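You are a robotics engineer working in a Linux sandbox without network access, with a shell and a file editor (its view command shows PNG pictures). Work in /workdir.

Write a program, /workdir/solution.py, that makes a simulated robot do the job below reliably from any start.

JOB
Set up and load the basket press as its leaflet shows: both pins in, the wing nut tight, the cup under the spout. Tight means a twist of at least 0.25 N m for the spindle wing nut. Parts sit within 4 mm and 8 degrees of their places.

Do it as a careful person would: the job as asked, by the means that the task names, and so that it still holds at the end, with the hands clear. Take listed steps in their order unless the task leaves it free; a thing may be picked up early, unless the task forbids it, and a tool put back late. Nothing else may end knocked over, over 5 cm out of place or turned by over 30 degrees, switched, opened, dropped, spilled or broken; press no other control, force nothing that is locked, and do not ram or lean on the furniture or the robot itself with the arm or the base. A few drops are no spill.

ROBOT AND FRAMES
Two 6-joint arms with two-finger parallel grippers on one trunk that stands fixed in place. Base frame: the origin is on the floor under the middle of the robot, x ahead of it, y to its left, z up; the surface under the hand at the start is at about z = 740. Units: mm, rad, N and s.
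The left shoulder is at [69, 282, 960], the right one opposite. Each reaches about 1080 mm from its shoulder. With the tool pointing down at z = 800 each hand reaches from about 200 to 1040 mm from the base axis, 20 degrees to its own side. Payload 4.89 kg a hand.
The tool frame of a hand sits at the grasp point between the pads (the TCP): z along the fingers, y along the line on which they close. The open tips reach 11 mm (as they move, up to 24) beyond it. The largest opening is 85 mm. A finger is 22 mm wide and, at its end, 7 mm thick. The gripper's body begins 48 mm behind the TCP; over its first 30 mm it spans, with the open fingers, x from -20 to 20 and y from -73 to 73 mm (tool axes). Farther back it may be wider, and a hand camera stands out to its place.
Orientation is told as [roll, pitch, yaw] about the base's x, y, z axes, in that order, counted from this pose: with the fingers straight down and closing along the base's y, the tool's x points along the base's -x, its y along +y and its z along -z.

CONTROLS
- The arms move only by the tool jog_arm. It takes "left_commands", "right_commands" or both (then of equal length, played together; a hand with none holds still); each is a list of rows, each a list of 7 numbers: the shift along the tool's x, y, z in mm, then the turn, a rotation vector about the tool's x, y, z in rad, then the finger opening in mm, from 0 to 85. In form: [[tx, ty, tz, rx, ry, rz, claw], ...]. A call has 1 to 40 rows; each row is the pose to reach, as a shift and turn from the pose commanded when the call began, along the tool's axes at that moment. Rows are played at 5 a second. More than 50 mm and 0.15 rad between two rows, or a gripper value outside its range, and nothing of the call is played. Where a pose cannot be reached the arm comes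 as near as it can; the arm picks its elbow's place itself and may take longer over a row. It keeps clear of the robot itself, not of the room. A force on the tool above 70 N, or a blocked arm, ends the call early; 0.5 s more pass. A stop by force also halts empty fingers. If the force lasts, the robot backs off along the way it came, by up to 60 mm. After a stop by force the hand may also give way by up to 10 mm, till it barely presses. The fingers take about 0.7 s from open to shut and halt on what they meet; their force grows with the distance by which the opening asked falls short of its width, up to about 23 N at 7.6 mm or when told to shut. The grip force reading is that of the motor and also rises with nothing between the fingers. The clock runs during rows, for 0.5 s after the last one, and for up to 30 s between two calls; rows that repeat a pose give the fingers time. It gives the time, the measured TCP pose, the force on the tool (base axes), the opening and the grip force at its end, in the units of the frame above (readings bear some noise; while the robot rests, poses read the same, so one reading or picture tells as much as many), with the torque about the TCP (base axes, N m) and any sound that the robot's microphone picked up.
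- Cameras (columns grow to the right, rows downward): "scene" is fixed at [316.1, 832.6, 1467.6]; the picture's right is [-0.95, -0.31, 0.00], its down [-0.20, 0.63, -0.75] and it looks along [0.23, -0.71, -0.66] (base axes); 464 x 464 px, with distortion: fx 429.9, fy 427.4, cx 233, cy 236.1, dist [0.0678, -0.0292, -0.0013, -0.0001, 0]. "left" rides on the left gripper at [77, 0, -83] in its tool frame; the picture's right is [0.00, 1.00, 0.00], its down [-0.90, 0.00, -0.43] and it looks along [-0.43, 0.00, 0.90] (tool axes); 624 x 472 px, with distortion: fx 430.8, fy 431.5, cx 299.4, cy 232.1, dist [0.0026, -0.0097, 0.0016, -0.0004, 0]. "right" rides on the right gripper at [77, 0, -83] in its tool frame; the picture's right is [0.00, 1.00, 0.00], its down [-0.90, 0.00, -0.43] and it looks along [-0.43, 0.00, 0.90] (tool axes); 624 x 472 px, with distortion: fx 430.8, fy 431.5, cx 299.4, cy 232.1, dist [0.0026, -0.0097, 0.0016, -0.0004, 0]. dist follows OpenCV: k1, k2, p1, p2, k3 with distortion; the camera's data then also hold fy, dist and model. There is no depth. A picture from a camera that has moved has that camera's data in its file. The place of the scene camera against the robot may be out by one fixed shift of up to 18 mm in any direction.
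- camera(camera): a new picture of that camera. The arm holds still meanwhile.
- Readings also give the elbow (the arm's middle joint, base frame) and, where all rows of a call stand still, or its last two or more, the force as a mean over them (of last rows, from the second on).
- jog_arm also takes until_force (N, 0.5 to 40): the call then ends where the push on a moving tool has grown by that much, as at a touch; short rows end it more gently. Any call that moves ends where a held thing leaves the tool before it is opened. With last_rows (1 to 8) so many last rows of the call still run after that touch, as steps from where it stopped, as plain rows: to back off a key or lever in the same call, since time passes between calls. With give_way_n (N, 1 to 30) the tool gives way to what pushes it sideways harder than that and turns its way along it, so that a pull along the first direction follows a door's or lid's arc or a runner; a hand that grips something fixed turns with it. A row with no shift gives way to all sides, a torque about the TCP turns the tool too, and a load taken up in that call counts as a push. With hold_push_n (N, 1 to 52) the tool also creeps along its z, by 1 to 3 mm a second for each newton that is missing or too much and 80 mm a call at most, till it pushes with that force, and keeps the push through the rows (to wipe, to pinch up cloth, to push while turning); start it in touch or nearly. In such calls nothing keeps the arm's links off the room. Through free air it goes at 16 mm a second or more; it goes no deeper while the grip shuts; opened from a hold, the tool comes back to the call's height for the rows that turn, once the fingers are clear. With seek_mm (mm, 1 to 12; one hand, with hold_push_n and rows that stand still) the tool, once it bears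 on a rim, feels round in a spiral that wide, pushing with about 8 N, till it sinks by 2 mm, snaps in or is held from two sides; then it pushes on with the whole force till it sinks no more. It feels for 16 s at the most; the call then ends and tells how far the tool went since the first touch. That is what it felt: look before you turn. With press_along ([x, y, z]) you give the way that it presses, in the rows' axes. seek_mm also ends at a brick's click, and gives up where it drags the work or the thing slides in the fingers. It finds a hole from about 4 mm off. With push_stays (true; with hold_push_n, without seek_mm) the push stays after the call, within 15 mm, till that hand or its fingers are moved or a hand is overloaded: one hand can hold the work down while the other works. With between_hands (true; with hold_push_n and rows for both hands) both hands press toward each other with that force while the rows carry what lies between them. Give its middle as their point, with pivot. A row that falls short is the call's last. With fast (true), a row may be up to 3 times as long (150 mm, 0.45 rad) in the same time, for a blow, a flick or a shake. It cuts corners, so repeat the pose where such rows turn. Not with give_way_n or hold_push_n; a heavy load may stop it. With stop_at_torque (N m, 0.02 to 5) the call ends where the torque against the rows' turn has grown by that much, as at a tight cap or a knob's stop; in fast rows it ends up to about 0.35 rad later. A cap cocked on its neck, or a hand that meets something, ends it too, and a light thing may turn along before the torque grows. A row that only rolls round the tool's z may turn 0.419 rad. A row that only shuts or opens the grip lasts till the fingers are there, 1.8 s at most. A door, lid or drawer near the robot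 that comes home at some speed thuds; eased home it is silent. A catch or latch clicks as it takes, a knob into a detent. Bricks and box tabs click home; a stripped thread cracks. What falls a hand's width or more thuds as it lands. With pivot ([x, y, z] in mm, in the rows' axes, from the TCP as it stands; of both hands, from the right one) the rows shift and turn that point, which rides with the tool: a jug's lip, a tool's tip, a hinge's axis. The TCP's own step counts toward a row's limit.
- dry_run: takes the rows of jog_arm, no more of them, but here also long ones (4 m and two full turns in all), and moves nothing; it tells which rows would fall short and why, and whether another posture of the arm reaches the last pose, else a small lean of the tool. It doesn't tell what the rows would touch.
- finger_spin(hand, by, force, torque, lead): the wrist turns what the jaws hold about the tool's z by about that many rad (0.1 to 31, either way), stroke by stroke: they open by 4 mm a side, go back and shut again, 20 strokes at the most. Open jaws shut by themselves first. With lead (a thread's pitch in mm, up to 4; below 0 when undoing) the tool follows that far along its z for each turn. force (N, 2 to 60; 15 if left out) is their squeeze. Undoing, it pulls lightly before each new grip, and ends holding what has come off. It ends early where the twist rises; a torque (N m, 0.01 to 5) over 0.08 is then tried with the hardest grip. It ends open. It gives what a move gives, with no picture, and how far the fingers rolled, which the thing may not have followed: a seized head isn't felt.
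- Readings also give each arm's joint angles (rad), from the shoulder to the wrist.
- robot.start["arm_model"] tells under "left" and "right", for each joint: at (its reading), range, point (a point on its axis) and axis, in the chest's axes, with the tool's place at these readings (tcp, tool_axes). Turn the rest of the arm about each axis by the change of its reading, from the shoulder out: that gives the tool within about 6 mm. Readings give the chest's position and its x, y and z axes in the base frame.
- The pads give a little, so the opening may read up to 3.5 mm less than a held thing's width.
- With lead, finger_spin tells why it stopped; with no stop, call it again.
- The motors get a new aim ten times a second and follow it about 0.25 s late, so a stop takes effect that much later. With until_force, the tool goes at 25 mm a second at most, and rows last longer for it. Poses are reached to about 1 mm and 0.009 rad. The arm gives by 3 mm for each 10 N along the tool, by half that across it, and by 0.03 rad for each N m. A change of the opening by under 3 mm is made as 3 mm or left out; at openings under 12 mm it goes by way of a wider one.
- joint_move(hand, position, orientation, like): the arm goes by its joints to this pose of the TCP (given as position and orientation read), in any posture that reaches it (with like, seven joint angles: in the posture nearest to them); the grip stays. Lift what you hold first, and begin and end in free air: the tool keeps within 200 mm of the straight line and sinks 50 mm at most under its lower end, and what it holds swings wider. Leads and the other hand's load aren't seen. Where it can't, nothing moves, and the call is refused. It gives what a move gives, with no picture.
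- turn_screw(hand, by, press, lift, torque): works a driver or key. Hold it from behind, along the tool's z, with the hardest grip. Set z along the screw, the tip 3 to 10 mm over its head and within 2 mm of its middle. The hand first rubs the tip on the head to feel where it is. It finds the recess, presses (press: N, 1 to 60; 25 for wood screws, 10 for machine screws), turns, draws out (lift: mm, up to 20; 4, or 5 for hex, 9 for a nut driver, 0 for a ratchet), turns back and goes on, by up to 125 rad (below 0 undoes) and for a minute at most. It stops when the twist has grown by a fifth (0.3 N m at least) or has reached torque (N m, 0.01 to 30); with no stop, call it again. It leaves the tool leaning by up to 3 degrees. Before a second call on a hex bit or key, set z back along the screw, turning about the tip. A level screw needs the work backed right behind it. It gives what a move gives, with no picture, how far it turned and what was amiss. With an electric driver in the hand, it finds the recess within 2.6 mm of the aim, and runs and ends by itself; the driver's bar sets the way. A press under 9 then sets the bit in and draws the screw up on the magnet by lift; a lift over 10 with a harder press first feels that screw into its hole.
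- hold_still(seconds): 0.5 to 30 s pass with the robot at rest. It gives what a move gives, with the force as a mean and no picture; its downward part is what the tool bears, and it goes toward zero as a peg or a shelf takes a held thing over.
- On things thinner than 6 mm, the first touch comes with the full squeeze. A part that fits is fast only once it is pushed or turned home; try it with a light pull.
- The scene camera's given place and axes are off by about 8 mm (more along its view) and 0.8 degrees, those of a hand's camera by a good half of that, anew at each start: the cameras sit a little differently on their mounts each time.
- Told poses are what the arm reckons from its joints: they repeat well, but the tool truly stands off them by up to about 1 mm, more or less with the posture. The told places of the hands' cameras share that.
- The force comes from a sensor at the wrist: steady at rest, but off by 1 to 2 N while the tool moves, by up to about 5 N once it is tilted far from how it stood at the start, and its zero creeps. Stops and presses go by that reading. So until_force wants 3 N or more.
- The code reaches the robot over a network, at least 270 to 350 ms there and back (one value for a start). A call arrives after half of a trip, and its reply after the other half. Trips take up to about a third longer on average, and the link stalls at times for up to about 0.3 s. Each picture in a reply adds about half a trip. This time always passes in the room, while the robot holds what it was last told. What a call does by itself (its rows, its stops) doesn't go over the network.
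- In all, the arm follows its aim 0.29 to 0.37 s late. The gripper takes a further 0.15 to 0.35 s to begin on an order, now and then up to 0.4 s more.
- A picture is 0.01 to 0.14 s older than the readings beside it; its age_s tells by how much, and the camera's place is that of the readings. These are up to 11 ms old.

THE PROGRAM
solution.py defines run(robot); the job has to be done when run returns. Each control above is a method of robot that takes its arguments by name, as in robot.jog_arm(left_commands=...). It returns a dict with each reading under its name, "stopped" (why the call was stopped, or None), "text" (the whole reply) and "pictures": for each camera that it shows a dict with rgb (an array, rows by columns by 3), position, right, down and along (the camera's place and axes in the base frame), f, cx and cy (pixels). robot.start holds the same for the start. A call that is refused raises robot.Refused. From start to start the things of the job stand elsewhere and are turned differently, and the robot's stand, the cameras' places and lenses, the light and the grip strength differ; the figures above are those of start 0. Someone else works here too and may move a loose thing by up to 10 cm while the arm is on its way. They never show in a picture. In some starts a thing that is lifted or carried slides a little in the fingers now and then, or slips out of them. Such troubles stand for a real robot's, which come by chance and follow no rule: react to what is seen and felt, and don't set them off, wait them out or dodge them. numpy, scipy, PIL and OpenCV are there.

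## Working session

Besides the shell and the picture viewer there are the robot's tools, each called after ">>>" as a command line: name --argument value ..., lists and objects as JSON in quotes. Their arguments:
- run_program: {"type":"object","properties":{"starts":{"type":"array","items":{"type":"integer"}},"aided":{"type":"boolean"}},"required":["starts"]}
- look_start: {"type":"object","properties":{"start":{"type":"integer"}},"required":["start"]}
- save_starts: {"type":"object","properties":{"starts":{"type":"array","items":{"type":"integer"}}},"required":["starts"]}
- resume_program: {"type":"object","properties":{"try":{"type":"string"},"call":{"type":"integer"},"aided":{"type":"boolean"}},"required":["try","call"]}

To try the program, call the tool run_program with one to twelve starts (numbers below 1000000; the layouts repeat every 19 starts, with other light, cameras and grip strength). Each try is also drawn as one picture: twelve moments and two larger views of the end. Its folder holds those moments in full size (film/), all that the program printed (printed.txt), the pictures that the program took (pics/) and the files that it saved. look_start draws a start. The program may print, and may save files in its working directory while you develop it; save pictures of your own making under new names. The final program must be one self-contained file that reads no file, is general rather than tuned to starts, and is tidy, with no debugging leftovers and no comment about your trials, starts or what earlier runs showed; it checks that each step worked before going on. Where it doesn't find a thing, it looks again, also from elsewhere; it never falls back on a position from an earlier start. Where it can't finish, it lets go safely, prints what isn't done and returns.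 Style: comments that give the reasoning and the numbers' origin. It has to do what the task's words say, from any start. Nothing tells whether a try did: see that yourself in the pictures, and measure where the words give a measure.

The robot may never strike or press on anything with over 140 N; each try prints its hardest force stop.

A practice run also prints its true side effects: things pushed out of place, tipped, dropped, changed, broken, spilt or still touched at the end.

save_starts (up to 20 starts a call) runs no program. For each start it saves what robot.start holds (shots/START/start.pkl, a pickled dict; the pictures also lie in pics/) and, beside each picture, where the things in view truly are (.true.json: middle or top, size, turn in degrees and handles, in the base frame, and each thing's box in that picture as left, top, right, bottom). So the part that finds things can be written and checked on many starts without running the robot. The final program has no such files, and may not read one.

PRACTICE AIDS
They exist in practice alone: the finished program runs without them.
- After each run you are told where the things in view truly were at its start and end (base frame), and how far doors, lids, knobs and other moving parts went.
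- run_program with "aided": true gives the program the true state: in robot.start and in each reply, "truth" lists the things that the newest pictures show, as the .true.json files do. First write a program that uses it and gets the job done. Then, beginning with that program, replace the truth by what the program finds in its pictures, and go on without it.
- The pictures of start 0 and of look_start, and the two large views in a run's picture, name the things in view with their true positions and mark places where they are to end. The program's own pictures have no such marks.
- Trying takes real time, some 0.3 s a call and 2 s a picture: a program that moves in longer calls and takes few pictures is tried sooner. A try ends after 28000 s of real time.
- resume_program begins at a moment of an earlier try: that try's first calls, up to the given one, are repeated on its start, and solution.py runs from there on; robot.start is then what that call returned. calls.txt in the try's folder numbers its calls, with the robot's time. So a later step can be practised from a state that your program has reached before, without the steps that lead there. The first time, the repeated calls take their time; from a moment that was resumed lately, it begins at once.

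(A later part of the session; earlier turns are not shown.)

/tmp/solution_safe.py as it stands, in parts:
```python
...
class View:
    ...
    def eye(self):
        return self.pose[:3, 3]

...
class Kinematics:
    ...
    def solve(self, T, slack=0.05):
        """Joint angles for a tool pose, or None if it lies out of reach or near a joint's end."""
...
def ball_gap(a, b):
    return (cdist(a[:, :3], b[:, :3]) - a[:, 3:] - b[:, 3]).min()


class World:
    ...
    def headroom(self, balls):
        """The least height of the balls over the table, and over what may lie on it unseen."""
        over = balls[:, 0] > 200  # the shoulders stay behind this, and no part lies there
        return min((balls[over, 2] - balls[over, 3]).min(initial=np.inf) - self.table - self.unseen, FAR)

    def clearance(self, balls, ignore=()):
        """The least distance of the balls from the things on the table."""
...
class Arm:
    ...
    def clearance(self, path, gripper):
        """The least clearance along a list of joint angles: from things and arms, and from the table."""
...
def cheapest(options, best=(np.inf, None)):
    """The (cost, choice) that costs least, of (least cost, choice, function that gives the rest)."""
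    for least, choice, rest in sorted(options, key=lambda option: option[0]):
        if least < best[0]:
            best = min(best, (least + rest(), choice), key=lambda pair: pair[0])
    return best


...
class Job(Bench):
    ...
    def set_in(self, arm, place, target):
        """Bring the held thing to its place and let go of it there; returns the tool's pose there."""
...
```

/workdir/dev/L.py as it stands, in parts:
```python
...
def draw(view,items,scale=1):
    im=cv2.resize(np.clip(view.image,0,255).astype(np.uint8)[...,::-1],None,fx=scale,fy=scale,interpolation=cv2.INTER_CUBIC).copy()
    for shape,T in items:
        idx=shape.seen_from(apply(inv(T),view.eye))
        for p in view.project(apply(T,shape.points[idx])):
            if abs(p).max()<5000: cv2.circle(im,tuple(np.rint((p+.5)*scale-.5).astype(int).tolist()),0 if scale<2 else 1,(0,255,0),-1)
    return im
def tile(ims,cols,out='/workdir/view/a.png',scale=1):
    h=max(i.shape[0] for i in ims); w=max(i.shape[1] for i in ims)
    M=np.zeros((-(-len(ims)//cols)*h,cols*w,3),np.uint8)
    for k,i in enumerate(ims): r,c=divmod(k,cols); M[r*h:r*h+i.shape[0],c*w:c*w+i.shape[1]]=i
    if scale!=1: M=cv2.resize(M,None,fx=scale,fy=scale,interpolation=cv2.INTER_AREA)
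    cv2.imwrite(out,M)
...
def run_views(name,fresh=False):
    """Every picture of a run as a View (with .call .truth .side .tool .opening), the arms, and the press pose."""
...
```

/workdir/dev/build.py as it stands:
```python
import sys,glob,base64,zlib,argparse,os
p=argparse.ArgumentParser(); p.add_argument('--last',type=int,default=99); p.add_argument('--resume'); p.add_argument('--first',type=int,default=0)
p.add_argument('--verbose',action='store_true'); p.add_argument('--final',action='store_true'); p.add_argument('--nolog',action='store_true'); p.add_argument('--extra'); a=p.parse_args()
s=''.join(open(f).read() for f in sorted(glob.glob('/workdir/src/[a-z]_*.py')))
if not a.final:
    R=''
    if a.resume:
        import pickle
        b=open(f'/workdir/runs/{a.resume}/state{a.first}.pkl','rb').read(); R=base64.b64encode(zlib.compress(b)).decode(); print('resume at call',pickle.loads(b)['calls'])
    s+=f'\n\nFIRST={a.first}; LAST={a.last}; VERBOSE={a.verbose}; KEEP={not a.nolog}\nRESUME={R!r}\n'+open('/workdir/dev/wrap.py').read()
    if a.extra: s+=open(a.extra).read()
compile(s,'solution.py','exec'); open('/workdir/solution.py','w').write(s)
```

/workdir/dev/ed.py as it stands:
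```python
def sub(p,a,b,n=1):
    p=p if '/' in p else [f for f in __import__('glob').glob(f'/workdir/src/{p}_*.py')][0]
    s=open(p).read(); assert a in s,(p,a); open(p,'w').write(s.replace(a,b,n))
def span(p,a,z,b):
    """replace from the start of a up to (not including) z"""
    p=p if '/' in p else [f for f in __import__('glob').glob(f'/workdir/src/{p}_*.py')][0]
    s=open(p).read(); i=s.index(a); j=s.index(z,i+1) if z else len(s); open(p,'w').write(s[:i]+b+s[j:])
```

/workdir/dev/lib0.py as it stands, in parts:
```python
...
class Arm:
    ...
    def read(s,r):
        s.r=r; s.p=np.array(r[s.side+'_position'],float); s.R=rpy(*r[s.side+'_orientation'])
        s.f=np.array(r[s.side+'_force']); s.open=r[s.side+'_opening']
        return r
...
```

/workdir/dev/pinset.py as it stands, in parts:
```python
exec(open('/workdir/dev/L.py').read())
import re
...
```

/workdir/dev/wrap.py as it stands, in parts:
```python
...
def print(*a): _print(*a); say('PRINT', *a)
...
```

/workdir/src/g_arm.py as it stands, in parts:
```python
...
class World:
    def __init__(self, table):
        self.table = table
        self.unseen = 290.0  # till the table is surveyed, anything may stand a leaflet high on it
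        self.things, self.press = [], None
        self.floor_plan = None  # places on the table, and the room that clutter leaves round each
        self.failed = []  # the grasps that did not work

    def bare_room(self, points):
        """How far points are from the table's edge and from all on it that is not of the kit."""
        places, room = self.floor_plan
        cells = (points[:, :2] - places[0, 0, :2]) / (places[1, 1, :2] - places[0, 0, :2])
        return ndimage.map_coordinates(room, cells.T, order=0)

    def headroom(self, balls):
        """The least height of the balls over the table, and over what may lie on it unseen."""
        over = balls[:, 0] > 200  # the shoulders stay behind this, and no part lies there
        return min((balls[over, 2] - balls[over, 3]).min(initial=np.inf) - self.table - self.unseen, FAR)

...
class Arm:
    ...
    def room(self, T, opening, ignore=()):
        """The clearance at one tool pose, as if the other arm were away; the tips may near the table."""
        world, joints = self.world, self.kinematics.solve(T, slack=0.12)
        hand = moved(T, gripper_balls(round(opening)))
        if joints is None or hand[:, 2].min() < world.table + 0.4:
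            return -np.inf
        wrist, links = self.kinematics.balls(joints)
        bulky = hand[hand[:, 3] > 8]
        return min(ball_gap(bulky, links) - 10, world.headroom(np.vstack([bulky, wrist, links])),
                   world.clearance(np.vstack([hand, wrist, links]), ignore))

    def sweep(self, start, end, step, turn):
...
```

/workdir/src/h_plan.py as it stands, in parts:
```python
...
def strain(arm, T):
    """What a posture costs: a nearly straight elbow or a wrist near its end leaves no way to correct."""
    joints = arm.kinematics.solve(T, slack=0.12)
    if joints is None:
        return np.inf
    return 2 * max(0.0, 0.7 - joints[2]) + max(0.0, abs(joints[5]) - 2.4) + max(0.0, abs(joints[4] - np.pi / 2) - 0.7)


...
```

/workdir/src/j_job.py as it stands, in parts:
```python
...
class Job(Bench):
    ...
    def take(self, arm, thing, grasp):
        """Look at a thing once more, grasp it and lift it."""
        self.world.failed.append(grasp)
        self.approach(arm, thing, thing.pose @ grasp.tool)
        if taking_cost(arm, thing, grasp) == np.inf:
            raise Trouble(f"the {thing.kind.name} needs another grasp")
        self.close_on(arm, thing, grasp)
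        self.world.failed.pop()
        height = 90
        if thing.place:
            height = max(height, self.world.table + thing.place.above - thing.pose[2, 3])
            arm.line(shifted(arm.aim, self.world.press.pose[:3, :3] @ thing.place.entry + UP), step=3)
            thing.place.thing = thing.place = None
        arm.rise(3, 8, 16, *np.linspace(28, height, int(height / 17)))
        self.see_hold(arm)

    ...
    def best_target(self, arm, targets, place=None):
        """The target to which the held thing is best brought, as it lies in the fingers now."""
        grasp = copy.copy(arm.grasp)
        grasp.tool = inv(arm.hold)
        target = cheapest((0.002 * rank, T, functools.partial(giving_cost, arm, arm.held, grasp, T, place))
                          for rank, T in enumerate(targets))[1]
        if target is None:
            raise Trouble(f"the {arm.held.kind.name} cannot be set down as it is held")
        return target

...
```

```bash
cd /workdir && sed -n 261,500p src/j_job.py; cat dev/wrap.py
```

```text
        variant = inv(world.press.pose) @ self.best_target(arm, targets, place)

        def tool_at(press, height, entry=1):
            T = release_pose(world, place, press @ shifted(variant, entry * place.entry), arm.hold, arm.grasp.width)
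            return shifted(T, height * UP) @ inv(arm.hold)

        def line_up(height):
            views = [self.see_hold(arm)]
            press = self.see_press(views)
            if place.kind is BASKET_PIN:
                if gap(arm.hold, inv(arm.grasp.tool))[1] > 0.15:  # one camera no longer tells where its point is
                    raise Trouble("the pin has swung in the fingers")
                for half in self.places[:2]:
                    with contextlib.suppress(Lost):
                        self.measure(half, views)
            self.best_target(arm, [world.press.pose @ variant], place)
            arm.line(tool_at(press, height), step=10)
            return press

        bottom = apply(tool_at(world.press.pose, 0) @ arm.hold, thing.shape.points)[:, 2].min() - world.table
        above, near = place.above - bottom, max(0.0, place.mouth + 6 - bottom)
        arm.travel(tool_at(world.press.pose, above))
        for _ in range(3):
            try:
                if not arm.line(tool_at(line_up(above), near), step=5, until_force=6):
                    press = line_up(near)
                    if self.seat(arm, place, tool_at(press, 0), tool_at(press, 0, 0)):
                        break
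            except Trouble:
                if arm.held:
                    arm.line(shifted(arm.aim, (tool_at(world.press.pose, above) - arm.aim)[2, 3] * UP), step=15)
                raise
            deep = thing.pose[2, 3] < world.table + RIM - 3
            arm.line(shifted(arm.aim, (tool_at(world.press.pose, 0) - arm.aim)[:3, 3] * (1, 1, 0) + 2 * UP), step=3)
            arm.line(tool_at(world.press.pose, above), step=15)
            if place.drop:  # stopped at the rim it has met the wall, and farther down its twin
                variant = variant @ flat(x=1.0 if deep else -0.8)
        else:
            raise Surprise(world.press.middle, f"the {place.name} does not go into its place")
        if place.thread:
            self.start_thread(arm)
        tool, thing.place, place.thing = arm.aim, place, thing
        self.let_go(arm, max(60, world.table + place.above + 22 - arm.tool[2, 3]))
        if not place.thread:
            thing.pose = world.press.pose @ variant
        return tool

    def seat(self, arm, place, beside, tool):
        """The last few mm; tells whether the held thing got to its place."""
        if place.drop:
            return not arm.line(tool, step=3, until_force=5)
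        if place.entry.any():
            if arm.line(shifted(beside, 4 * UP), step=2, until_force=5):
                return False
            arm.line(shifted(tool, 4 * UP), step=2, until_force=5)
            tool = shifted(tool, (arm.aim - tool)[:3, 3] * (1, 1, 0))
        if place.kind is BASKET_PIN:
            return self.thread_pin(arm, tool)
        return self.touch_down(arm, tool, 7 if place.mouth == SPINDLE_TOP else 4) < 3

    def thread_pin(self, arm, tool):
        """Lower the held pin through both lugs into the post; tells whether it went in.

        The point goes into each lug's hole where that is seen, and draws the lug along to the next.
        """
        post, path = (tool @ arm.hold)[:3, 3], []
        for half, depths in ((self.places[1], (-4, 6)), (self.places[0], (6, 13.5))):
            holes = apply(half.thing.pose, [(0, -POST_Y, 0), (0, POST_Y, 0)])
            aside = min((holes - post) * (1, 1, 0), key=np.linalg.norm)
            path += [shifted(tool, aside + (PIN_SHAFT - depth) * UP) for depth in depths]
        path = [arm.aim, *path, shifted(tool, (PIN_SHAFT - 13.5) * UP), shifted(tool, -8 * UP)]
        rows = [T for A, B in zip(path, path[1:]) for T in steps(A, B, 1.5)]
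        # The post begins 15 mm down. A pin that is 5 mm into it finds the rest of its way alone;
        # one that meets nothing at all has missed the lugs.
        return bool(arm.send(rows, until_force=7)) and arm.tool[2, 3] - tool[2, 3] < PIN_SHAFT - 20

    def measure(self, place, views):
        """Fit the part in a place against the press; returns its pose in the press's frame."""
        world, thing = self.world, place.thing
        press = self.see_press(views)
        guesses = [thing.pose]
        if place.thread:  # the nut's wings may point anywhere
            guesses = [thing.pose @ flat(yaw=turn) for turn in np.arange(10) * np.pi / 10]
        if place.drop:  # it has fallen anyhow, and shadows in the basket can pass for its outline
            guesses = [thing.pose @ flat(x, yaw=turn) for x in (-1.5, 1.5) for turn in (-0.05, 0, 0.05)]
        close, wide = (max((fit(thing.shape, T, views, spread, world.bulk([thing])) for T in guesses),
                           key=lambda pair: pair[1])
                       for spread in ((1.5, 1.5, 0.5, 0.005, 0.005, 0.04), (4, 4, 4, 0.08, 0.08, 0.15)))
        T, support = wide if wide[1] > close[1] + (0.1 if place.drop else 0.05) else close
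        if support < SEEN or place.kind is BASKET_PIN and not shows_brass(T, views):
            raise Lost(thing, f"the {place.name} is not seen in its place")
        thing.pose = world.press.pose @ inv(press) @ T
        return inv(press) @ T

    def sits(self, place, views):
        """Whether a part sits well in its place; a doubt is settled by views from other sides."""
        # The job allows 4 mm and 0.14 rad. The halves have to be closer, for the lugs to meet.
        limits = (2.5, 0.03) if place.kind in HALVES else (4.0, 0.12) if place.drop else (3.0, 0.1)
        with contextlib.suppress(Lost):
            if np.less(place.error(self.measure(place, views)), limits).all():
                return True
        views = views + self.look_at(place.thing.middle, 230, 2)
        return np.less(place.error(self.measure(place, views)), limits).all()

    # ---- the wing nut
    def start_thread(self, arm):
        """Turn the held nut onto the first thread under a light push, so that it stays."""
        axis = self.world.press.pose
        turns = [axis @ flat(yaw=-turn) @ inv(axis) @ arm.aim for turn in np.linspace(0, FIRST_TURN, 12)[1:]]
        arm.send(turns, hold_push_n=4, press_along=arm.downward())

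    def tighten(self, place):
        """Run the nut down and pull it tight; returns views of it."""
        nut = place.thing
        wrenches = [Wrench(arm, nut) for arm in sorted(self.arms, key=lambda arm: gap(arm.tool, nut.pose)[0])]
        wrench = next((wrench for wrench in wrenches if wrench.room() > 1), None)
        if wrench is None:
            raise Stuck("there is no room to turn the wing nut")
        tight = False
        for _ in range(4):
            views = self.visit(wrench.arm, wrench.tool_at(NUT_LEVEL + HOVER, 0))
            if tight:
                return views
            seen = self.measure(place, views)
            if np.hypot(*seen[:2, 3]) > 3.5 or tilt_of(seen) > 0.12:
                raise Trouble("the wing nut is not square on the spindle")
            tight = wrench.screw_down(seen)
        raise Stuck("the wing nut does not come tight")

    # ---- the bags and the boards, which have to be dropped
    def aim_beside_twin(self, place, again):
        """Aim a bag or board 1 mm clear of the spindle, and 3 mm clear of its twin as that lies."""
        outward, turn = 1.0, 0.0
        for twin in self.places:
            if twin.kind is place.kind and twin.thing and twin is not place:
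                if again:  # the twin may be what was in the way
                    with contextlib.suppress(Lost):
                        self.measure(twin, self.look_at(twin.thing.middle, 230, 2))
                        self.settle(twin)
                off = inv(self.world.press.pose @ twin.pose) @ twin.thing.pose
                # Right in their places the two leave 2 mm between them, and 3.4 mm to the wall.
                outward, turn = np.clip(1 - off[0, 3], 1, 2), np.clip(yaw_of(off), -0.06, 0.06)
        place.variants = [place.pose @ flat(x=12, yaw=turn) @ flat(x=outward - 12)]

    def settle(self, place):
        """Slide a dropped part to within about half of what the job allows."""
        thing, goal = place.thing, self.world.press.pose @ place.pose
        for _ in range(3):
            miss = (apply(goal, thing.shape.middle) - thing.middle) * (1, 1, 0)
            if np.linalg.norm(miss) < 2.2:
                return
            shift = miss + 1.5 * unit(miss)  # the arm and the rubber give that much before it moves
            # 30 mm from the spindle, there is room for the hand over the tips.
            spot = apply(goal, (30, 0, thing.shape.corners[:, 2].max())) - miss / 2
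            touch = cheapest((strain(arm, T) + 2 * slant_of(T), (arm, T), functools.partial(touching_cost, arm, thing, T, [shift]))
                             for T in fingertips([spot]) for arm in self.arms)[1]
            if touch is None:
                return
            arm, tool = touch
            self.park(arm.other)
            self.slide(arm, thing, tool, shift)
            place.done = self.sits(place, self.look_round(arm, thing.middle, 230, 1, (-0.2, 0.2)))

    # ---- the whole
    def bring(self, thing, arm, grasp, target, place):
        self.take(arm, thing, grasp)
        if place.kind is HALF_MOON:  # held off its middle, a board lands 1 mm toward the fingers
            place.variants = [T @ flat(y=-np.sign(grasp.tool[1, 3])) for T in place.variants]
        tool = self.set_in(arm, place, target)
        if not place.thread:
            views = self.visit(arm, tool @ flat(z=-HOVER - 20)) or self.look_at(thing.middle, 230, 1)
            place.done = self.sits(place, views)

    def attempt(self, place, again):
        """One try at a step of the leaflet; tells whether the step is over."""
        stays = place.drop or place.thread  # such a part cannot be taken out again
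        if not (stays and place.thing):
            if place.drop:
                self.aim_beside_twin(place, again)
            method, thing, details = self.choose(place)
            method(thing, *details)
        if place.drop and place.thing:
            self.settle(place)
        if place.thread and place.thing:
            place.done = self.sits(place, self.tighten(place))
        return place.done or stays and place.thing

    def fill(self, place):
        """Do a step of the leaflet, and try it anew as long as something goes amiss."""
        doubts = []  # points round which the table may have changed
        self.world.failed.clear()
        for tries in range(14):
            try:
                for arm in self.arms:
                    if arm.held:
                        self.put_aside(arm)
                while doubts:
                    self.review(doubts.pop())
                if self.attempt(place, tries > 0):
                    return
            except Trouble as trouble:
                print(f"{place.name}: {trouble}")
                if isinstance(trouble, Surprise):
                    doubts.append(trouble.point)
                if isinstance(trouble, Lost):
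                    self.world.things.remove(trouble.thing)
                    if trouble.thing.place:
                        trouble.thing.place.thing, trouble.thing.place.done = None, False
        raise Stuck(f"the {place.name} did not get into its place")

    def withdraw(self):
        """Set down what is still held, and take both hands away."""
        for arm in self.arms:
            with contextlib.suppress(Trouble):
                if arm.held:
                    self.put_aside(arm)
            with contextlib.suppress(Trouble):
                if not arm.held:
                    self.park(arm)


def run(robot):
    job = Job(robot)
    try:
        job.survey()
        for place in job.places:
            job.fill(place)
    except (Stuck, Trouble, robot.Refused) as reason:
        print(f"Stopped: {reason}")
    job.withdraw()
    undone = [place.name for place in job.places if not place.done]
    print("Not done: " + ", ".join(undone) if undone else "The press is set up and loaded.")


# ---------------- development wrapper (never part of the final file) ----------------
import pickle, time as _time, traceback, base64, zlib, os
np.set_printoptions(precision=2, suppress=True, linewidth=200)
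LOG = []; TRUTH = {}; STATE = dict(calls=0, clock=0)
class Spy:
    def __init__(s, r): s.r = r; s.start = r.start; s.Refused = r.Refused
    def __getattr__(s, name):
        def call(**k):
            rep = getattr(s.r, name)(**k); STATE['calls'] += 1
            STATE['clock'] = rep.get('clock', STATE['clock'])
            if rep.get('truth') is not None and name == 'camera': TRUTH['now'] = rep['truth']
            LOG.append((name, k, {a: b for a, b in rep.items() if a != 'text' or rep.get('stopped')}))
            if name != 'camera':
                side = 'left' if 'left_commands' in k or k.get('hand') == 'left' else 'right'
                snd = [l for l in rep['text'].splitlines() if 'sound' in l.lower() or 'heard' in l.lower()]
                if rep['stopped'] or snd or VERBOSE:
                    say('   ', name, side, len(k.get(side + '_commands', ())), {a: b for a, b in k.items() if 'commands' not in a}, np.array(rep[side + '_position']), 'F', np.array(rep[side + '_force']), 'T', np.array(rep[side + '_wrist_torque']), 'op', rep[side + '_opening'], rep[side + '_grasp_force'], (rep['stopped'] or '')[:70], *snd)
            return rep
        return call
_print = print; TRACE = open('trace.txt', 'w')
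def say(*a): _print(' '.join(' '.join(map(str, (f"[{STATE['calls']} {STATE['clock']:.0f}s]", *a))).replace('np.float64', '').replace('array', '').split()), file=TRACE, flush=True)
def print(*a): _print(*a); say('PRINT', *a)
def brief(T): return f"{T[:3,3]} {np.degrees(turn_of(T))}"
NAMES = {id(k.shape): k.name for k in STOCK}; NAMES[id(PRESS)] = 'press'; NAMES[id(EASEL)] = 'easel'
FITS = []; QUIET = [False]
_fit = fit
def fit(shape, guess, views, spread, others=(), axes=None):
    T, s = _fit(shape, guess, views, spread, others, axes)
    if views and not QUIET[0] and not (shape is NUT and s < 0.5 and len(others)):
        say('  fit', NAMES.get(id(shape)), f'{len(views)}v sup {s:.2f} moved', apply(T, shape.middle) - apply(guess, shape.middle), np.degrees(turn_of(T @ inv(guess))))
        v = views[0]; im = np.clip(v.image, 0, 255).astype(np.uint8)[..., ::-1].copy()
        pts = apply(T, shape.points[shape.seen_from(apply(inv(T), v.eye))]); pts = pts[v.shows(pts, others)]
        for p in np.rint(v.project(pts)).astype(int): im[p[1], p[0]] = (0, 255, 0)
        cv2.imwrite(f"fit_{STATE['calls']:03d}_{len(FITS):03d}_{NAMES.get(id(shape),'x').split()[-1]}.png", im); FITS.append(1)
    return T, s
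def quiet(cls, name):
    f = getattr(cls, name)
    def g(*a, **k):
        old = QUIET[0]; QUIET[0] = True
        try: return f(*a, **k)
        finally: QUIET[0] = old
    setattr(cls, name, g)
quiet(Bench, 'survey'); quiet(Chart, 'find')
_calibrate = calibrate
def calibrate(press, views, reaches):
    P, s = _calibrate(press, views, reaches)
    say('calibrate', len(views), f'sup {s:.2f}', brief(P), [(l.offset[:3, 3], l.zeros * 1000) for l in dict.fromkeys(v.lens for v in views)])
    return P, s
_find = Chart.find
def find(self, kind, *a):
    r = _find(self, kind, *a); say('  find', kind.name, [(round(q, 2), apply(T, kind.shape.middle).round(), round(np.degrees(tilt_of(T)))) for q, T in r[:3]]); return r
Chart.find = find
def traced(cls, name, show):
    f = getattr(cls, name, None)
    if f is None: return
    def g(*a, **k):
        t = _time.process_time(); r = f(*a, **k); say(name, show(a, r), f'({_time.process_time()-t:.1f}s)'); return r
    setattr(cls, name, g)
traced(Job, 'choose', lambda a, r: f"{a[1].name}: {r[0].__name__} at {r[1].middle.round()} {r[2][0].side} " + (f"w{r[2][1].width} cost {r[2][1].cost:.2f} lean {np.degrees(slant_of(r[1].pose@r[2][1].tool)):.0f} G {brief(r[2][1].tool)}" if isinstance(r[2][1], Grasp) else f"{r[2][2]}"))
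traced(Job, 'take', lambda a, r: f"opening {a[1].opening} squeeze {a[1].squeeze} force {a[1].force}")
traced(Job, 'touch_down', lambda a, r: f"{r:.2f} force {a[1].force}")
def truth_of(thing):
    key = thing.kind.name.split()[-1] if 'hooped' not in thing.kind.name else thing.kind.name.split()[0]
    c = [t for t in TRUTH.get('now', []) if key in t['name'] and ('pin block' not in t['name'])]
    if not c: return ''
    t = min(c, key=lambda t: np.linalg.norm(thing.middle - t['centre'])); return f"ERR {(thing.middle - t['centre']).round(1)} TRUE {t['centre']} yaw {t['yaw']} tilt {t['tilt']}"
traced(Job, 'measure', lambda a, r: f"{a[1].name} {brief(inv(a[1].pose) @ r)} err {a[1].error(r)[0]:.1f}mm {np.degrees(a[1].error(r)[1]):.1f}deg " + truth_of(a[1].thing))
traced(Job, 'sits', lambda a, r: f"{a[1].name} {r}")
traced(Job, 'seat', lambda a, r: f"{a[2].name} {r}")
traced(Job, 'see_again', lambda a, r: f"{a[1].middle} " + truth_of(a[1]))
traced(Job, 'see_hold', lambda a, r: f"{a[1].held.middle} slide {brief(a[1].hold @ a[1].grasp.tool)} " + truth_of(a[1].held))
traced(Job, 'thread_pin', lambda a, r: f"{r} left {a[1].tool[2,3]-a[2][2,3]:.1f} force {a[1].force}")
traced(Job, 'review', lambda a, r: f"{a[1]}")
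traced(Job, 'examine', lambda a, r: f'{a[1].name} {a[2]} missing {a[0].missing(a[1])} last {brief(a[0].world.things[-1].pose)} ' + (truth_of(a[0].world.things[-1]) if a[0].world.things[-1].kind else ''))
traced(Job, 'search', lambda a, r: f"{a[1].name}")
traced(Wrench, 'pull_tight', lambda a, r: f'{r} level {a[0].level:.1f} ' + str([l[2][a[0].arm.side + '_wrist_torque'][2] for l in LOG[-14:]]))
traced(Job, 'put_aside', lambda a, r: "")
traced(Bench, 'survey', lambda a, r: [(t.middle.round(), round(np.degrees(yaw_of(t.pose @ inv(EASEL_REST))))) for t in a[0].world.things if t.shape is EASEL])
def dump_state(job):
    kinds = list(STOCK); w = job.world
    return dict(table=w.table, things=[(kinds.index(t.kind) if t.kind else 'P' if t.shape is PRESS else 'E', t.pose, t.margin, job.places.index(t.place) if t.place else None) for t in w.things],
                lens=[(vars(a.lens), a.mount) for a in job.arms], plan=[x.astype(np.float32) for x in w.floor_plan], calls=STATE['calls'], start={k: v for k, v in job.arms[0].robot.start.items() if k in ('arm_model', 'chest position', 'chest axes')})
def load_state(job, S):
    kinds = list(STOCK); w = job.world; w.table = S['table']; w.unseen = 0; w.things = []
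    for k, T, m, p in S['things']:
        t = Thing(PRESS if k == 'P' else EASEL if k == 'E' else kinds[k].shape, T, None if isinstance(k, str) else kinds[k], m)
        if p is not None: t.place = job.places[p]; job.places[p].thing = t; t.place.done = True
        w.things.append(t)
    w.press = w.things[0]; w.floor_plan = S['plan']; STATE['calls'] = S['calls']
    for a, (l, mount) in zip(job.arms, S['lens']): vars(a.lens).update(l); a.mount = mount
_run = run
def run(robot):
    robot = Spy(robot); t0 = _time.time()
    class Stop(BaseException): pass
    _fill, _survey = Job.fill, Job.survey
    def fill(job, place, *a):
        k = job.places.index(place)
        if k < FIRST: return
        if k > LAST: raise Stop
        job.arms[0].send([job.arms[0].aim])
        pickle.dump(dump_state(job), open(f'state{k}.pkl', 'wb')); say('=====', k, place.name, f'real {_time.time()-t0:.0f}s')
        return _fill(job, place, *a)
    Job.fill = fill
    if RESUME:
        S = pickle.loads(zlib.decompress(base64.b64decode(RESUME)))
        pic = dict(rgb=np.zeros((8, 8, 3)), f=1, cx=0, cy=0, right=(1, 0, 0), down=(0, 1, 0), along=(0, 0, 1), position=(0, 0, 0))
        robot.start = {**robot.start, **S['start'], 'pictures': dict(left=pic, right=pic)}
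        Job.survey = lambda job: load_state(job, S)
    try: _run(robot)
    except Stop: pass
    except Exception: print(traceback.format_exc()[-1500:])
    finally:
        say(f'end, real {_time.time()-t0:.0f}s cpu {_time.process_time():.0f}s')
        if KEEP: pickle.dump((robot.start, LOG), open('log.pkl', 'wb'))
traced(Job, 'slide', lambda a, r: f"{a[1].side} shift {a[4]} lean {np.degrees(slant_of(a[3])):.0f}")
```

```bash
cd /workdir && cat > /tmp/e.py <<'EOF'
exec(open('/workdir/dev/ed.py').read())
sub('g','''        self.failed = []  # the grasps that did not work
''','''        self.failed = []  # the grasps that did not work
        self.slack, self.leeway = 0.12, 0.0  # rad kept from the joints' ends; mm added to each clearance

    @contextlib.contextmanager
    def lenient(self, leeway):
        """Use up the reserve that plans keep, so that a part's slight slide does not undo one."""
        before, self.slack, self.leeway = (self.slack, self.leeway), 0.05, leeway
        try:
            yield
        finally:
            self.slack, self.leeway = before
''')
sub('g','''        world, joints = self.world, self.kinematics.solve(T, slack=0.12)
''','''        world, joints = self.world, self.kinematics.solve(T, self.world.slack)
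''')
sub('g','''        return min(ball_gap(bulky, links) - 10, world.headroom(np.vstack([bulky, wrist, links])),
                   world.clearance(np.vstack([hand, wrist, links]), ignore))
''','''        return world.leeway + min(ball_gap(bulky, links) - 10, world.headroom(np.vstack([bulky, wrist, links])),
                                  world.clearance(np.vstack([hand, wrist, links]), ignore))
''')
sub('h','''    joints = arm.kinematics.solve(T, slack=0.12)
    if joints is None:
        return np.inf
    return 2 *''','''    joints = arm.kinematics.solve(T, arm.world.slack)
    if joints is None:
        return np.inf
    return 2 *''')
sub('j','''        target = cheapest((0.002 * rank, T, functools.partial(giving_cost, arm, arm.held, grasp, T, place))
                          for rank, T in enumerate(targets))[1]
''','''        with self.world.lenient(2.0):
            target = cheapest((0.002 * rank, T, functools.partial(giving_cost, arm, arm.held, grasp, T, place))
                              for rank, T in enumerate(targets))[1]
''')
sub('j','''        tool = self.set_in(arm, place, target)
        if not place.thread:''','''        self.world.failed.append(grasp)
        tool = self.set_in(arm, place, target)
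        self.world.failed.pop()
        if not place.thread:''')
EOF
python /tmp/e.py && python dev/build.py --final && cat dev/x_drops.py dev/L.py; grep -h "CASE\|NOT SEEN" runs/027_start3/trace.txt | cut -c1-200 | head -20
```

```text
# dev only: drop parts in awkward places and record views of the result
def _run(robot):
    job = Job(robot); w = job.world; rng = np.random.default_rng(int(abs(robot.start['left_position'][0]) * 10))
    _sweep, _round, refs = job.sweep_table, job.look_round, []
    job.sweep_table = lambda *a: (lambda v: (refs.extend(v), v)[1])(_sweep(*a))
    job.look_round = lambda *a: (lambda v: (refs.extend(v), v)[1])(_round(*a))
    _look = Arm.look
    def look(arm):
        v = _look(arm); v.call = STATE['calls']; return v
    Arm.look = look
    job.survey(); job.sweep_table, job.look_round = _sweep, _round
    kinds = list(STOCK); CASES = []
    for k, t in enumerate(w.things): t.first, t.id = t.pose.copy(), k
    first = [(kinds.index(t.kind), t.pose, t.id) for t in w.things if t.kind]
    halves = rng.random() < 0.6
    if halves:
        for pl in job.places[:2]: job.fill(pl)
    order = [BASKET_PIN, PRESS_BLOCK, WING_NUT, BASKET_PIN, HALF_MOON, THRUST_PLATE, PRESS_BLOCK, MUST_CUP, HALF_MOON, MASH_BAG] + ([] if halves else [BLACK_HALF])
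    used = []
    for kind in order:
        try:
            thing = next(t for t in w.things if t.kind is kind and t not in used and not t.place); used.append(thing)
            place = next(p for p in job.places if p.kind is kind)
            holds = usable(itertools.product(job.arms, GRASPS[kind]), lambda arm, g: taking_cost(arm, thing, g))
            if not holds: continue
            _, arm, g = holds[0]
            job.take(arm, thing, g)
            for _ in range(300):
                if rng.random() < 0.4:
                    p = apply(w.press.pose, (rng.uniform(-160, 100), rng.uniform(-120, 120), 0))
                else:
                    o = rng.choice([t for t in w.things if t.kind and t is not thing and not t.place]); p = o.middle + rng.normal(size=3) * 18
                p[2] = w.table + rng.uniform(70, 120)
                T = pose(p, rng.normal(size=3) * (0.3, 0.3, 0)) @ flat(yaw=rng.uniform(0, 6.28)) @ pose(turn=turn_of(kind.rest)) @ pose(-kind.shape.middle)
                tool = T @ inv(arm.hold)
                if arm.room(tool, WIDE, [thing]) > 16 and strain(arm, tool) < 0.3 and w.clearance(moved(T, thing.balls()), [thing]) > 16: break
            arm.travel(tool); arm.held = None; arm.grip(WIDE); w.things.remove(thing)
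            spot = np.array([*p[:2], w.table]); pairs = []
            with job.wary():
                near = sorted((v for v in refs if v.shows(spot[None], w.bulk())[0]), key=lambda v: np.linalg.norm(v.project(spot[None])[0] - v.centre) + 150 * (refs.index(v) > 11))[:4]
                seen = []
                for v in sorted(near, key=refs.index):
                    a = next(a for a in job.arms if a.lens is v.lens)
                    for u in job.visit(a, v.pose @ inv(a.mount @ a.lens.offset)): pairs.append((v.call, u.call)); seen += TRUTH.get('now', [])
                key = kind.name.split()[-1] if 'hooped' not in kind.name else kind.name.split()[0]
                c = [t for t in seen if key in t['name'] and 'pin block' not in t['name'] and 'leaflet' not in t['name'] and t['name'] not in ('star nut', 'finial nut', 'filter plate')
                     and not any(o.kind is kind and np.linalg.norm(o.middle - t['centre']) < 12 for o in w.things)]
                if not c: say('NOT SEEN', kind.name); continue
                t = min(c, key=lambda t: np.linalg.norm(t['centre'] - spot)); mid = np.array(t['centre'], float)
                close = job.look_at(mid + rng.normal(size=3) * 4, 230, 3)
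            CASES.append(dict(kind=kinds.index(kind), spot=spot, truth=t, pairs=pairs, close=[v.call for v in close], state=dump_state(job), ids=[o.id for o in w.things], first=first, all=seen))
            CASES[-1]['state'].pop('plan')
            say('CASE', kind.name, t['centre'], t['yaw'], t['tilt'], len(pairs), len(close))
            thing.pose = shifted(kind.rest, mid - apply(kind.rest, kind.shape.middle)); thing.margin = 15; w.things.append(thing)
            pickle.dump(CASES, open('cases.pkl', 'wb'))
        except (Trouble, StopIteration) as e:
            say('trouble', kind.name, e)
            for a in job.arms:
                if a.held: a.held = None; a.grip(WIDE)
            if isinstance(e, Surprise) and thing in w.things: thing.margin = 15
    _print(len(CASES), 'cases')
# load the sources into one namespace, plus helpers for offline work
import pickle,glob,json,sys,time,os
for _f in sorted(glob.glob('/workdir/src/[a-z]_*.py')): exec(compile(open(_f).read(),_f,'exec'))
np.set_printoptions(precision=2,suppress=True,linewidth=170)
Z66=np.zeros((6,6))
def load_survey(n):
    L=pickle.load(open(f'/workdir/dev/surv/{n}.pkl','rb'))
    lens={s:Lens() for s in('left','right','scene')}
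    views=[View(l['pic'],lens[l['side']],Z66,[(FINGER,l['tool']@T) for T in finger_poses(85)] if 'tool' in l else []) for l in L]
    truth={}
    for f in glob.glob(f'/workdir/shots/{n}/pics/*.true.json'):
        for t in json.load(open(f))['things']: truth[(t['name'],tuple(t['centre']))]=t
    for l in L:
        for t in l['truth'] or []: truth[(t['name'],tuple(t['centre']))]=t
    return views,lens,list(truth.values())
def draw(view,items,scale=1):
    im=cv2.resize(np.clip(view.image,0,255).astype(np.uint8)[...,::-1],None,fx=scale,fy=scale,interpolation=cv2.INTER_CUBIC).copy()
    for shape,T in items:
        idx=shape.seen_from(apply(inv(T),view.eye))
        for p in view.project(apply(T,shape.points[idx])):
            if abs(p).max()<5000: cv2.circle(im,tuple(np.rint((p+.5)*scale-.5).astype(int).tolist()),0 if scale<2 else 1,(0,255,0),-1)
    return im
def tile(ims,cols,out='/workdir/view/a.png',scale=1):
    h=max(i.shape[0] for i in ims); w=max(i.shape[1] for i in ims)
    M=np.zeros((-(-len(ims)//cols)*h,cols*w,3),np.uint8)
    for k,i in enumerate(ims): r,c=divmod(k,cols); M[r*h:r*h+i.shape[0],c*w:c*w+i.shape[1]]=i
    if scale!=1: M=cv2.resize(M,None,fx=scale,fy=scale,interpolation=cv2.INTER_AREA)
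    cv2.imwrite(out,M)
def calibrated_survey(n):
    views,lens,truth=load_survey(n)
    P,offs=pickle.load(open('/workdir/dev/surv/cal.pkl','rb'))[n]
    for k in lens: lens[k].offset=offs[k]
    return views,lens,truth,P
def true_pose(t):
    x,y,z=t['centre']; a=np.radians(t['yaw']); n=t['name']
    if 'half' in n and 'board' not in n: return flat(x,y,740,a+np.pi/2)@flat(-26)
    if 'bag' in n: return flat(x,y,740,a+np.pi/2)@flat(-25.5)
    if 'board' in n: return flat(x,y,740,a+np.pi/2)@flat(-25.5)
    if n=='press block': return flat(x,y,740,a-np.pi/2)
    if n=='basket pin': return flat(x,y,z,a-np.pi/2)@pose(turn=(0,np.pi/2,0))@flat(z=7)
    return flat(x,y,740,a)
class _R: pass
def run_views(name,fresh=False):
    """Every picture of a run as a View (with .call .truth .side .tool .opening), the arms, and the press pose."""
    s,L=pickle.load(open(f'/workdir/runs/{name}/log.pkl','rb')); r=_R(); r.start=s; w=World(740.)
    arms={k:Arm(r,k,w) for k in('left','right')}; arms['left'].other,arms['right'].other=arms['right'],arms['left']
    out=[]
    for i,(n,k,rep) in enumerate(L):
        if n=='camera':
            a=arms[k['camera']]; v=View(rep['pictures'][a.side],a.lens,a.screws,a.fingers()+a.other.fingers())
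            v.call,v.truth,v.side,v.told_tool,v.opening=i+1,rep.get('truth'),a.side,a.told,a.opening; out.append(v)
        elif rep:
            for a in arms.values(): a.note(rep)
    f=f'/workdir/runs/{name}/cal.pkl'
    if fresh or not os.path.exists(f):
        V=out[:22]; learn_wood(V[:12],740); P=Chart(V[:12],*AREA,740).matches(THE_PRESS,THE_PRESS.rests[0])[0]; P=fit(PRESS,P,V[:12],(5,5,0.01,1e-5,1e-5,0.04))[0]
        P,s1=calibrate(P,V[:12],(6,3,1.5)); P,s2=calibrate(P,V,(4,2,1,0)); pickle.dump((P,s1,s2,[vars(a.lens) for a in arms.values()]),open(f,'wb'))
    P,s1,s2,ls=pickle.load(open(f,'rb'))
    for a,l in zip(arms.values(),ls): vars(a.lens).update(l)
    for v in out: v.tool=v.lens.correction(v.screws)@v.told_tool
    return out,arms,P,(s1,s2)
[111 325s] CASE pin [399.0, -44.0, 768.0] 65.0 56 2 3
[133 386s] CASE press block [547.0, 626.0, 763.0] 168.0 15 3 3
[154 452s] NOT SEEN pin
[178 524s] CASE half-moon board [401.0, -62.0, 747.0] 69.0 0 3 3
[188 557s] NOT SEEN thrust plate
[197 580s] NOT SEEN press block
[221 664s] CASE cup [675.0, -170.0, 763.0] 176.0 87 3 3
[231 698s] NOT SEEN half-moon board
[240 718s] NOT SEEN mash bag
```

>>> run_program --starts '[110]'

```text
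start 110: the program ran to its end; ended at 1054 s after 409 calls; force stops 0; side effects: none; picture: runs/028_start110/film.png
truly, at the start (base frame, mm): black-hooped basket half middle [719.0, 270.0, 776.0], turned -99.0 degrees; silver-hooped basket half middle [610.0, 237.0, 776.0], turned 98.0 degrees; basket pin middle [614.0, -147.0, 747.0], turned 51.0 degrees; mash bag middle [410.0, 0.0, 766.0], turned -125.0 degrees; half-moon board middle [491.0, -151.0, 747.0], turned -91.0 degrees; press block middle [442.0, -265.0, 753.0], turned 36.0 degrees; basket pin middle [709.0, -143.0, 747.0], turned 46.0 degrees; mash bag middle [354.0, 201.0, 766.0], turned 57.0 degrees; half-moon board middle [616.0, -344.0, 747.0], turned 177.0 degrees; press block middle [323.0, -256.0, 753.0], turned -130.0 degrees; thrust plate middle [608.0, -251.0, 751.0], turned -5.0 degrees; must cup middle [520.0, 410.0, 761.0], turned 82.0 degrees; spindle wing nut middle [724.0, -200.0, 752.0], turned -10.0 degrees; press leaflet middle [879.0, 24.0, 873.0], turned -90.0 degrees; star nut middle [639.0, 475.0, 750.0], turned -90.0 degrees; star nut middle [721.0, 475.0, 750.0], turned -90.0 degrees
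truly, at the end (base frame, mm): black-hooped basket half middle [661.0, 10.0, 842.0], turned -90.0 degrees; silver-hooped basket half middle [609.0, 10.0, 842.0], turned 90.0 degrees; basket pin middle [635.0, 86.0, 860.0], turned -73.0 degrees; mash bag middle [609.0, 9.0, 832.0], turned 92.0 degrees; half-moon board middle [661.0, 9.0, 865.0], turned -92.0 degrees; press block middle [635.0, 29.0, 885.0], turned -90.0 degrees; basket pin middle [635.0, -67.0, 860.0], turned -146.0 degrees; half-moon board middle [609.0, 11.0, 865.0], turned 88.0 degrees; press block middle [635.0, -11.0, 885.0], turned -90.0 degrees; thrust plate middle [635.0, 10.0, 909.0], turned -6.0 degrees; must cup middle [519.0, 10.0, 769.0], turned 84.0 degrees; spindle wing nut middle [635.0, 10.0, 932.0], turned -134.0 degrees; siphon leaflet middle [571.0, -610.0, 873.0], turned 90.0 degrees; filter plate middle [475.0, 600.0, 746.0], turned -90.0 degrees; thrust collar middle [495.0, 475.0, 744.0], turned -90.0 degrees; filter plate middle [557.0, 600.0, 746.0], turned -90.0 degrees
front board: the half-moon board slipped out of the fingers
The press is set up and loaded.
```

```bash
cd /workdir && cat > /tmp/a1.py <<'EOF'
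exec(open('/workdir/dev/L.py').read())
V,arms,P,s=run_views('027_start3')
print([v.call for v in V])
sel=[v for v in V if 178<v.call<=199 or 222<v.call<=240]
for v in sel: print(v.call,v.side,v.eye.round(),[ (t['name'][:9],t['centre']) for t in v.truth or [] if 'plate' in t['name'] or 'block' in t['name']])
ims=[]
for v in sel:
    im=draw(v,[]); cv2.putText(im,str(v.call),(5,25),0,0.8,(0,0,255),2); ims.append(im)
tile(ims,4,scale=0.6)
EOF
python /tmp/a1.py; sed -n '/^\[178/,/^\[198/p' runs/027_start3/trace.txt | cut -c1-200
```

```text
[3, 5, 7, 9, 11, 13, 16, 18, 20, 22, 24, 26, 28, 30, 32, 34, 36, 39, 41, 43, 45, 47, 50, 55, 57, 60, 66, 69, 74, 76, 79, 87, 90, 92, 97, 102, 105, 107, 109, 111, 114, 119, 123, 125, 127, 129, 131, 133, 136, 141, 145, 147, 152, 156, 161, 165, 168, 171, 174, 176, 178, 181, 186, 190, 195, 199, 204, 208, 211, 214, 217, 219, 221, 224, 229, 233, 238]
181 left [ 463. -176.  947.] [('press blo', [450.0, 78.0, 753.0]), ('press blo', [547.0, 626.0, 763.0]), ('thrust pl', [543.0, -199.0, 751.0]), ('pin block', [715.0, -205.0, 751.0])]
186 left [ 464. -177.  954.] [('press blo', [450.0, 78.0, 753.0]), ('press blo', [547.0, 626.0, 763.0]), ('thrust pl', [543.0, -199.0, 841.0]), ('pin block', [715.0, -205.0, 751.0])]
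190 left [368.  79. 936.] [('press blo', [450.0, 78.0, 753.0]), ('press blo', [547.0, 626.0, 763.0]), ('thrust pl', [395.0, -14.0, 751.0]), ('pin block', [715.0, -205.0, 751.0])]
195 left [367.  80. 943.] [('press blo', [450.0, 78.0, 843.0]), ('press blo', [547.0, 626.0, 763.0]), ('thrust pl', [395.0, -14.0, 751.0]), ('pin block', [715.0, -205.0, 751.0])]
199 left [502. 559. 956.] [('press blo', [389.0, -22.0, 773.0]), ('press blo', [547.0, 626.0, 763.0]), ('thrust pl', [395.0, -14.0, 751.0])]
224 left [576. -35. 938.] [('press blo', [389.0, -22.0, 773.0]), ('press blo', [547.0, 626.0, 763.0]), ('thrust pl', [395.0, -14.0, 751.0]), ('pin block', [716.0, -205.0, 751.0])]
229 left [574. -34. 942.] [('press blo', [389.0, -22.0, 773.0]), ('press blo', [547.0, 626.0, 763.0]), ('thrust pl', [395.0, -14.0, 751.0]), ('pin block', [716.0, -205.0, 751.0])]
233 left [316. 517. 966.] [('press blo', [389.0, -22.0, 773.0]), ('press blo', [547.0, 626.0, 763.0]), ('thrust pl', [395.0, -14.0, 751.0]), ('filter pl', [475.0, 700.0, 746.0])]
238 left [314. 518. 973.] [('press blo', [389.0, -22.0, 773.0]), ('press blo', [547.0, 626.0, 763.0]), ('thrust pl', [395.0, -14.0, 751.0]), ('filter pl', [475.0, 700.0, 746.0])]
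[178 524s] CASE half-moon board [401.0, -62.0, 747.0] 69.0 0 3 3
[181 540s] fit thrust plate 1v sup 0.75 moved [-1.02 -0.41 0. ] [-0. -0. 0.11]
[181 540s] see_again [ 542.27 -199.28 751.03] ERR [-0.7 -0.3 0. ] TRUE [543.0, -199.0, 751.0] yaw -107.0 tilt 0 (0.1s)
[186 550s] fit thrust plate 1v sup 0.65 moved [ 0.13 -0.26 0.14] [-0.09 0.04 0.05]
[186 550s] fit thrust plate 1v sup 0.65 moved [ 0.18 -0.27 0.06] [-0.12 0.01 0.19]
[186 550s] see_hold [ 542.3 -199.41 841.28] slide [-0.3 -0.27 -0.02] [ 0.16 -0.09 -0.07] ERR [-0.7 -0.4 0.3] TRUE [543.0, -199.0, 841.0] yaw -107.0 tilt 0 (0.1s)
[186 550s] take opening 31.8 squeeze 36.4 force [ 0.4 0. -3.2] (0.8s)
[188 557s] NOT SEEN thrust plate
[190 562s] fit press block 1v sup 0.82 moved [-0.86 -0.27 0.01] [ 0. 0. -0.15]
[190 562s] see_again [449.46 77.37 752.74] ERR [-0.5 -0.6 -0.3] TRUE [450.0, 78.0, 753.0] yaw 0.0 tilt 0 (0.0s)
[195 572s] fit press block 1v sup 0.56 moved [-0.01 -0.43 -0.02] [ 0. -0.21 0.01]
[195 572s] fit press block 1v sup 0.56 moved [ 0.2 -0.3 -0.28] [ 0.06 -0.18 0.06]
[195 572s] see_hold [449.35 77.51 842.65] slide [-0.82 -0.45 0.53] [-0.05 -0.54 0.08] ERR [-0.6 -0.5 -0.4] TRUE [450.0, 78.0, 843.0] yaw 0.0 tilt 0 (0.1s)
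[195 572s] take opening 74.0 squeeze 36.9 force [ 0.8 -0.2 -1.9] (0.2s)
[197 580s] NOT SEEN press block
[199 588s] fit cup 1v sup 0.68 moved [-3.22 -3.35 -0.01] [ 0. 0. -0.42]
[199 588s] see_again [556.89 496.12 760.77] ERR [-0.1 0.1 -0.2] TRUE [557.0, 496.0, 761.0] yaw 56.0 tilt 0 (0.1s)
[204 598s] fit cup 1v sup 0.65 moved [-0.28 -0.12 -0.07] [0.13 0.2 0.01]
[204 598s] fit cup 1v sup 0.66 moved [-0.22 -0.2 -0.18] [0.07 0.19 0.39]
[204 598s] see_hold [556.5 495.75 850.54] slide [-0.56 -0.31 0.54] [-0.05 0.39 0.39] ERR [-0.5 -0.2 -0.5] TRUE [557.0, 496.0, 851.0] yaw 56.0 tilt 0 (0.1s)
[204 598s] take opening 46.6 squeeze 36.2 force [ 0.8 -0.3 -0.7] (0.5s)
[221 664s] CASE cup [675.0, -170.0, 763.0] 176.0 87 3 3
[224 678s] fit half-moon board 1v sup 0.88 moved [-0.32 -0.32 -0.01] [0. 0. 0.01]
[224 678s] see_again [658.14 -95.97 747.02] ERR [0.1 0. 0. ] TRUE [658.0, -96.0, 747.0] yaw -35.0 tilt 0 (0.1s)
[229 688s] fit half-moon board 1v sup 0.58 moved [-0.17 -0.33 -0.06] [ 0.06 0.29 -0.33]
[229 688s] fit half-moon board 1v sup 0.76 moved [ 0.5 -0.95 -0.92] [-0.58 -0.39 -0.02]
[229 688s] see_hold [657.57 -95.94 837.27] slide [-0.22 -0.25 -0.48] [-0.11 0.59 0.16] ERR [-0.4 0.1 0.3] TRUE [658.0, -96.0, 837.0] yaw -35.0 tilt 0 (0.1s)
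[229 688s] take opening 47.7 squeeze 36.3 force [ 0.2 -0.6 -1.2] (0.4s)
[231 698s] NOT SEEN half-moon board
[233 701s] fit mash bag 1v sup 0.58 moved [ 0.01 0.77 -0. ] [0. 0. 0.55]
[233 701s] see_again [335.7 462.3 766.02] ERR [-0.3 0.3 0. ] TRUE [336.0, 462.0, 766.0] yaw -68.0 tilt 0 (0.0s)
[238 712s] fit mash bag 1v sup 0.70 moved [-0.5 -0.29 -0.21] [-0.48 -0.06 0.11]
[238 712s] fit mash bag 1v sup 0.71 moved [-0.44 -0.43 -0.96] [-0.53 0.03 0.3 ]
[238 712s] see_hold [335.61 462.58 855.33] slide [-0.08 -0.54 0.97] [ 0.1 -0.47 -0.05] ERR [-0.4 -0.4 -0.7] TRUE [336.0, 463.0, 856.0] yaw -68.0 tilt 0 (0.1s)
[238 712s] take opening 47.4 squeeze 36.6 force [ 1. -0.2 -2.7] (0.2s)
[240 718s] NOT SEEN mash bag
[240 718s] end, real 839s cpu 93s
```

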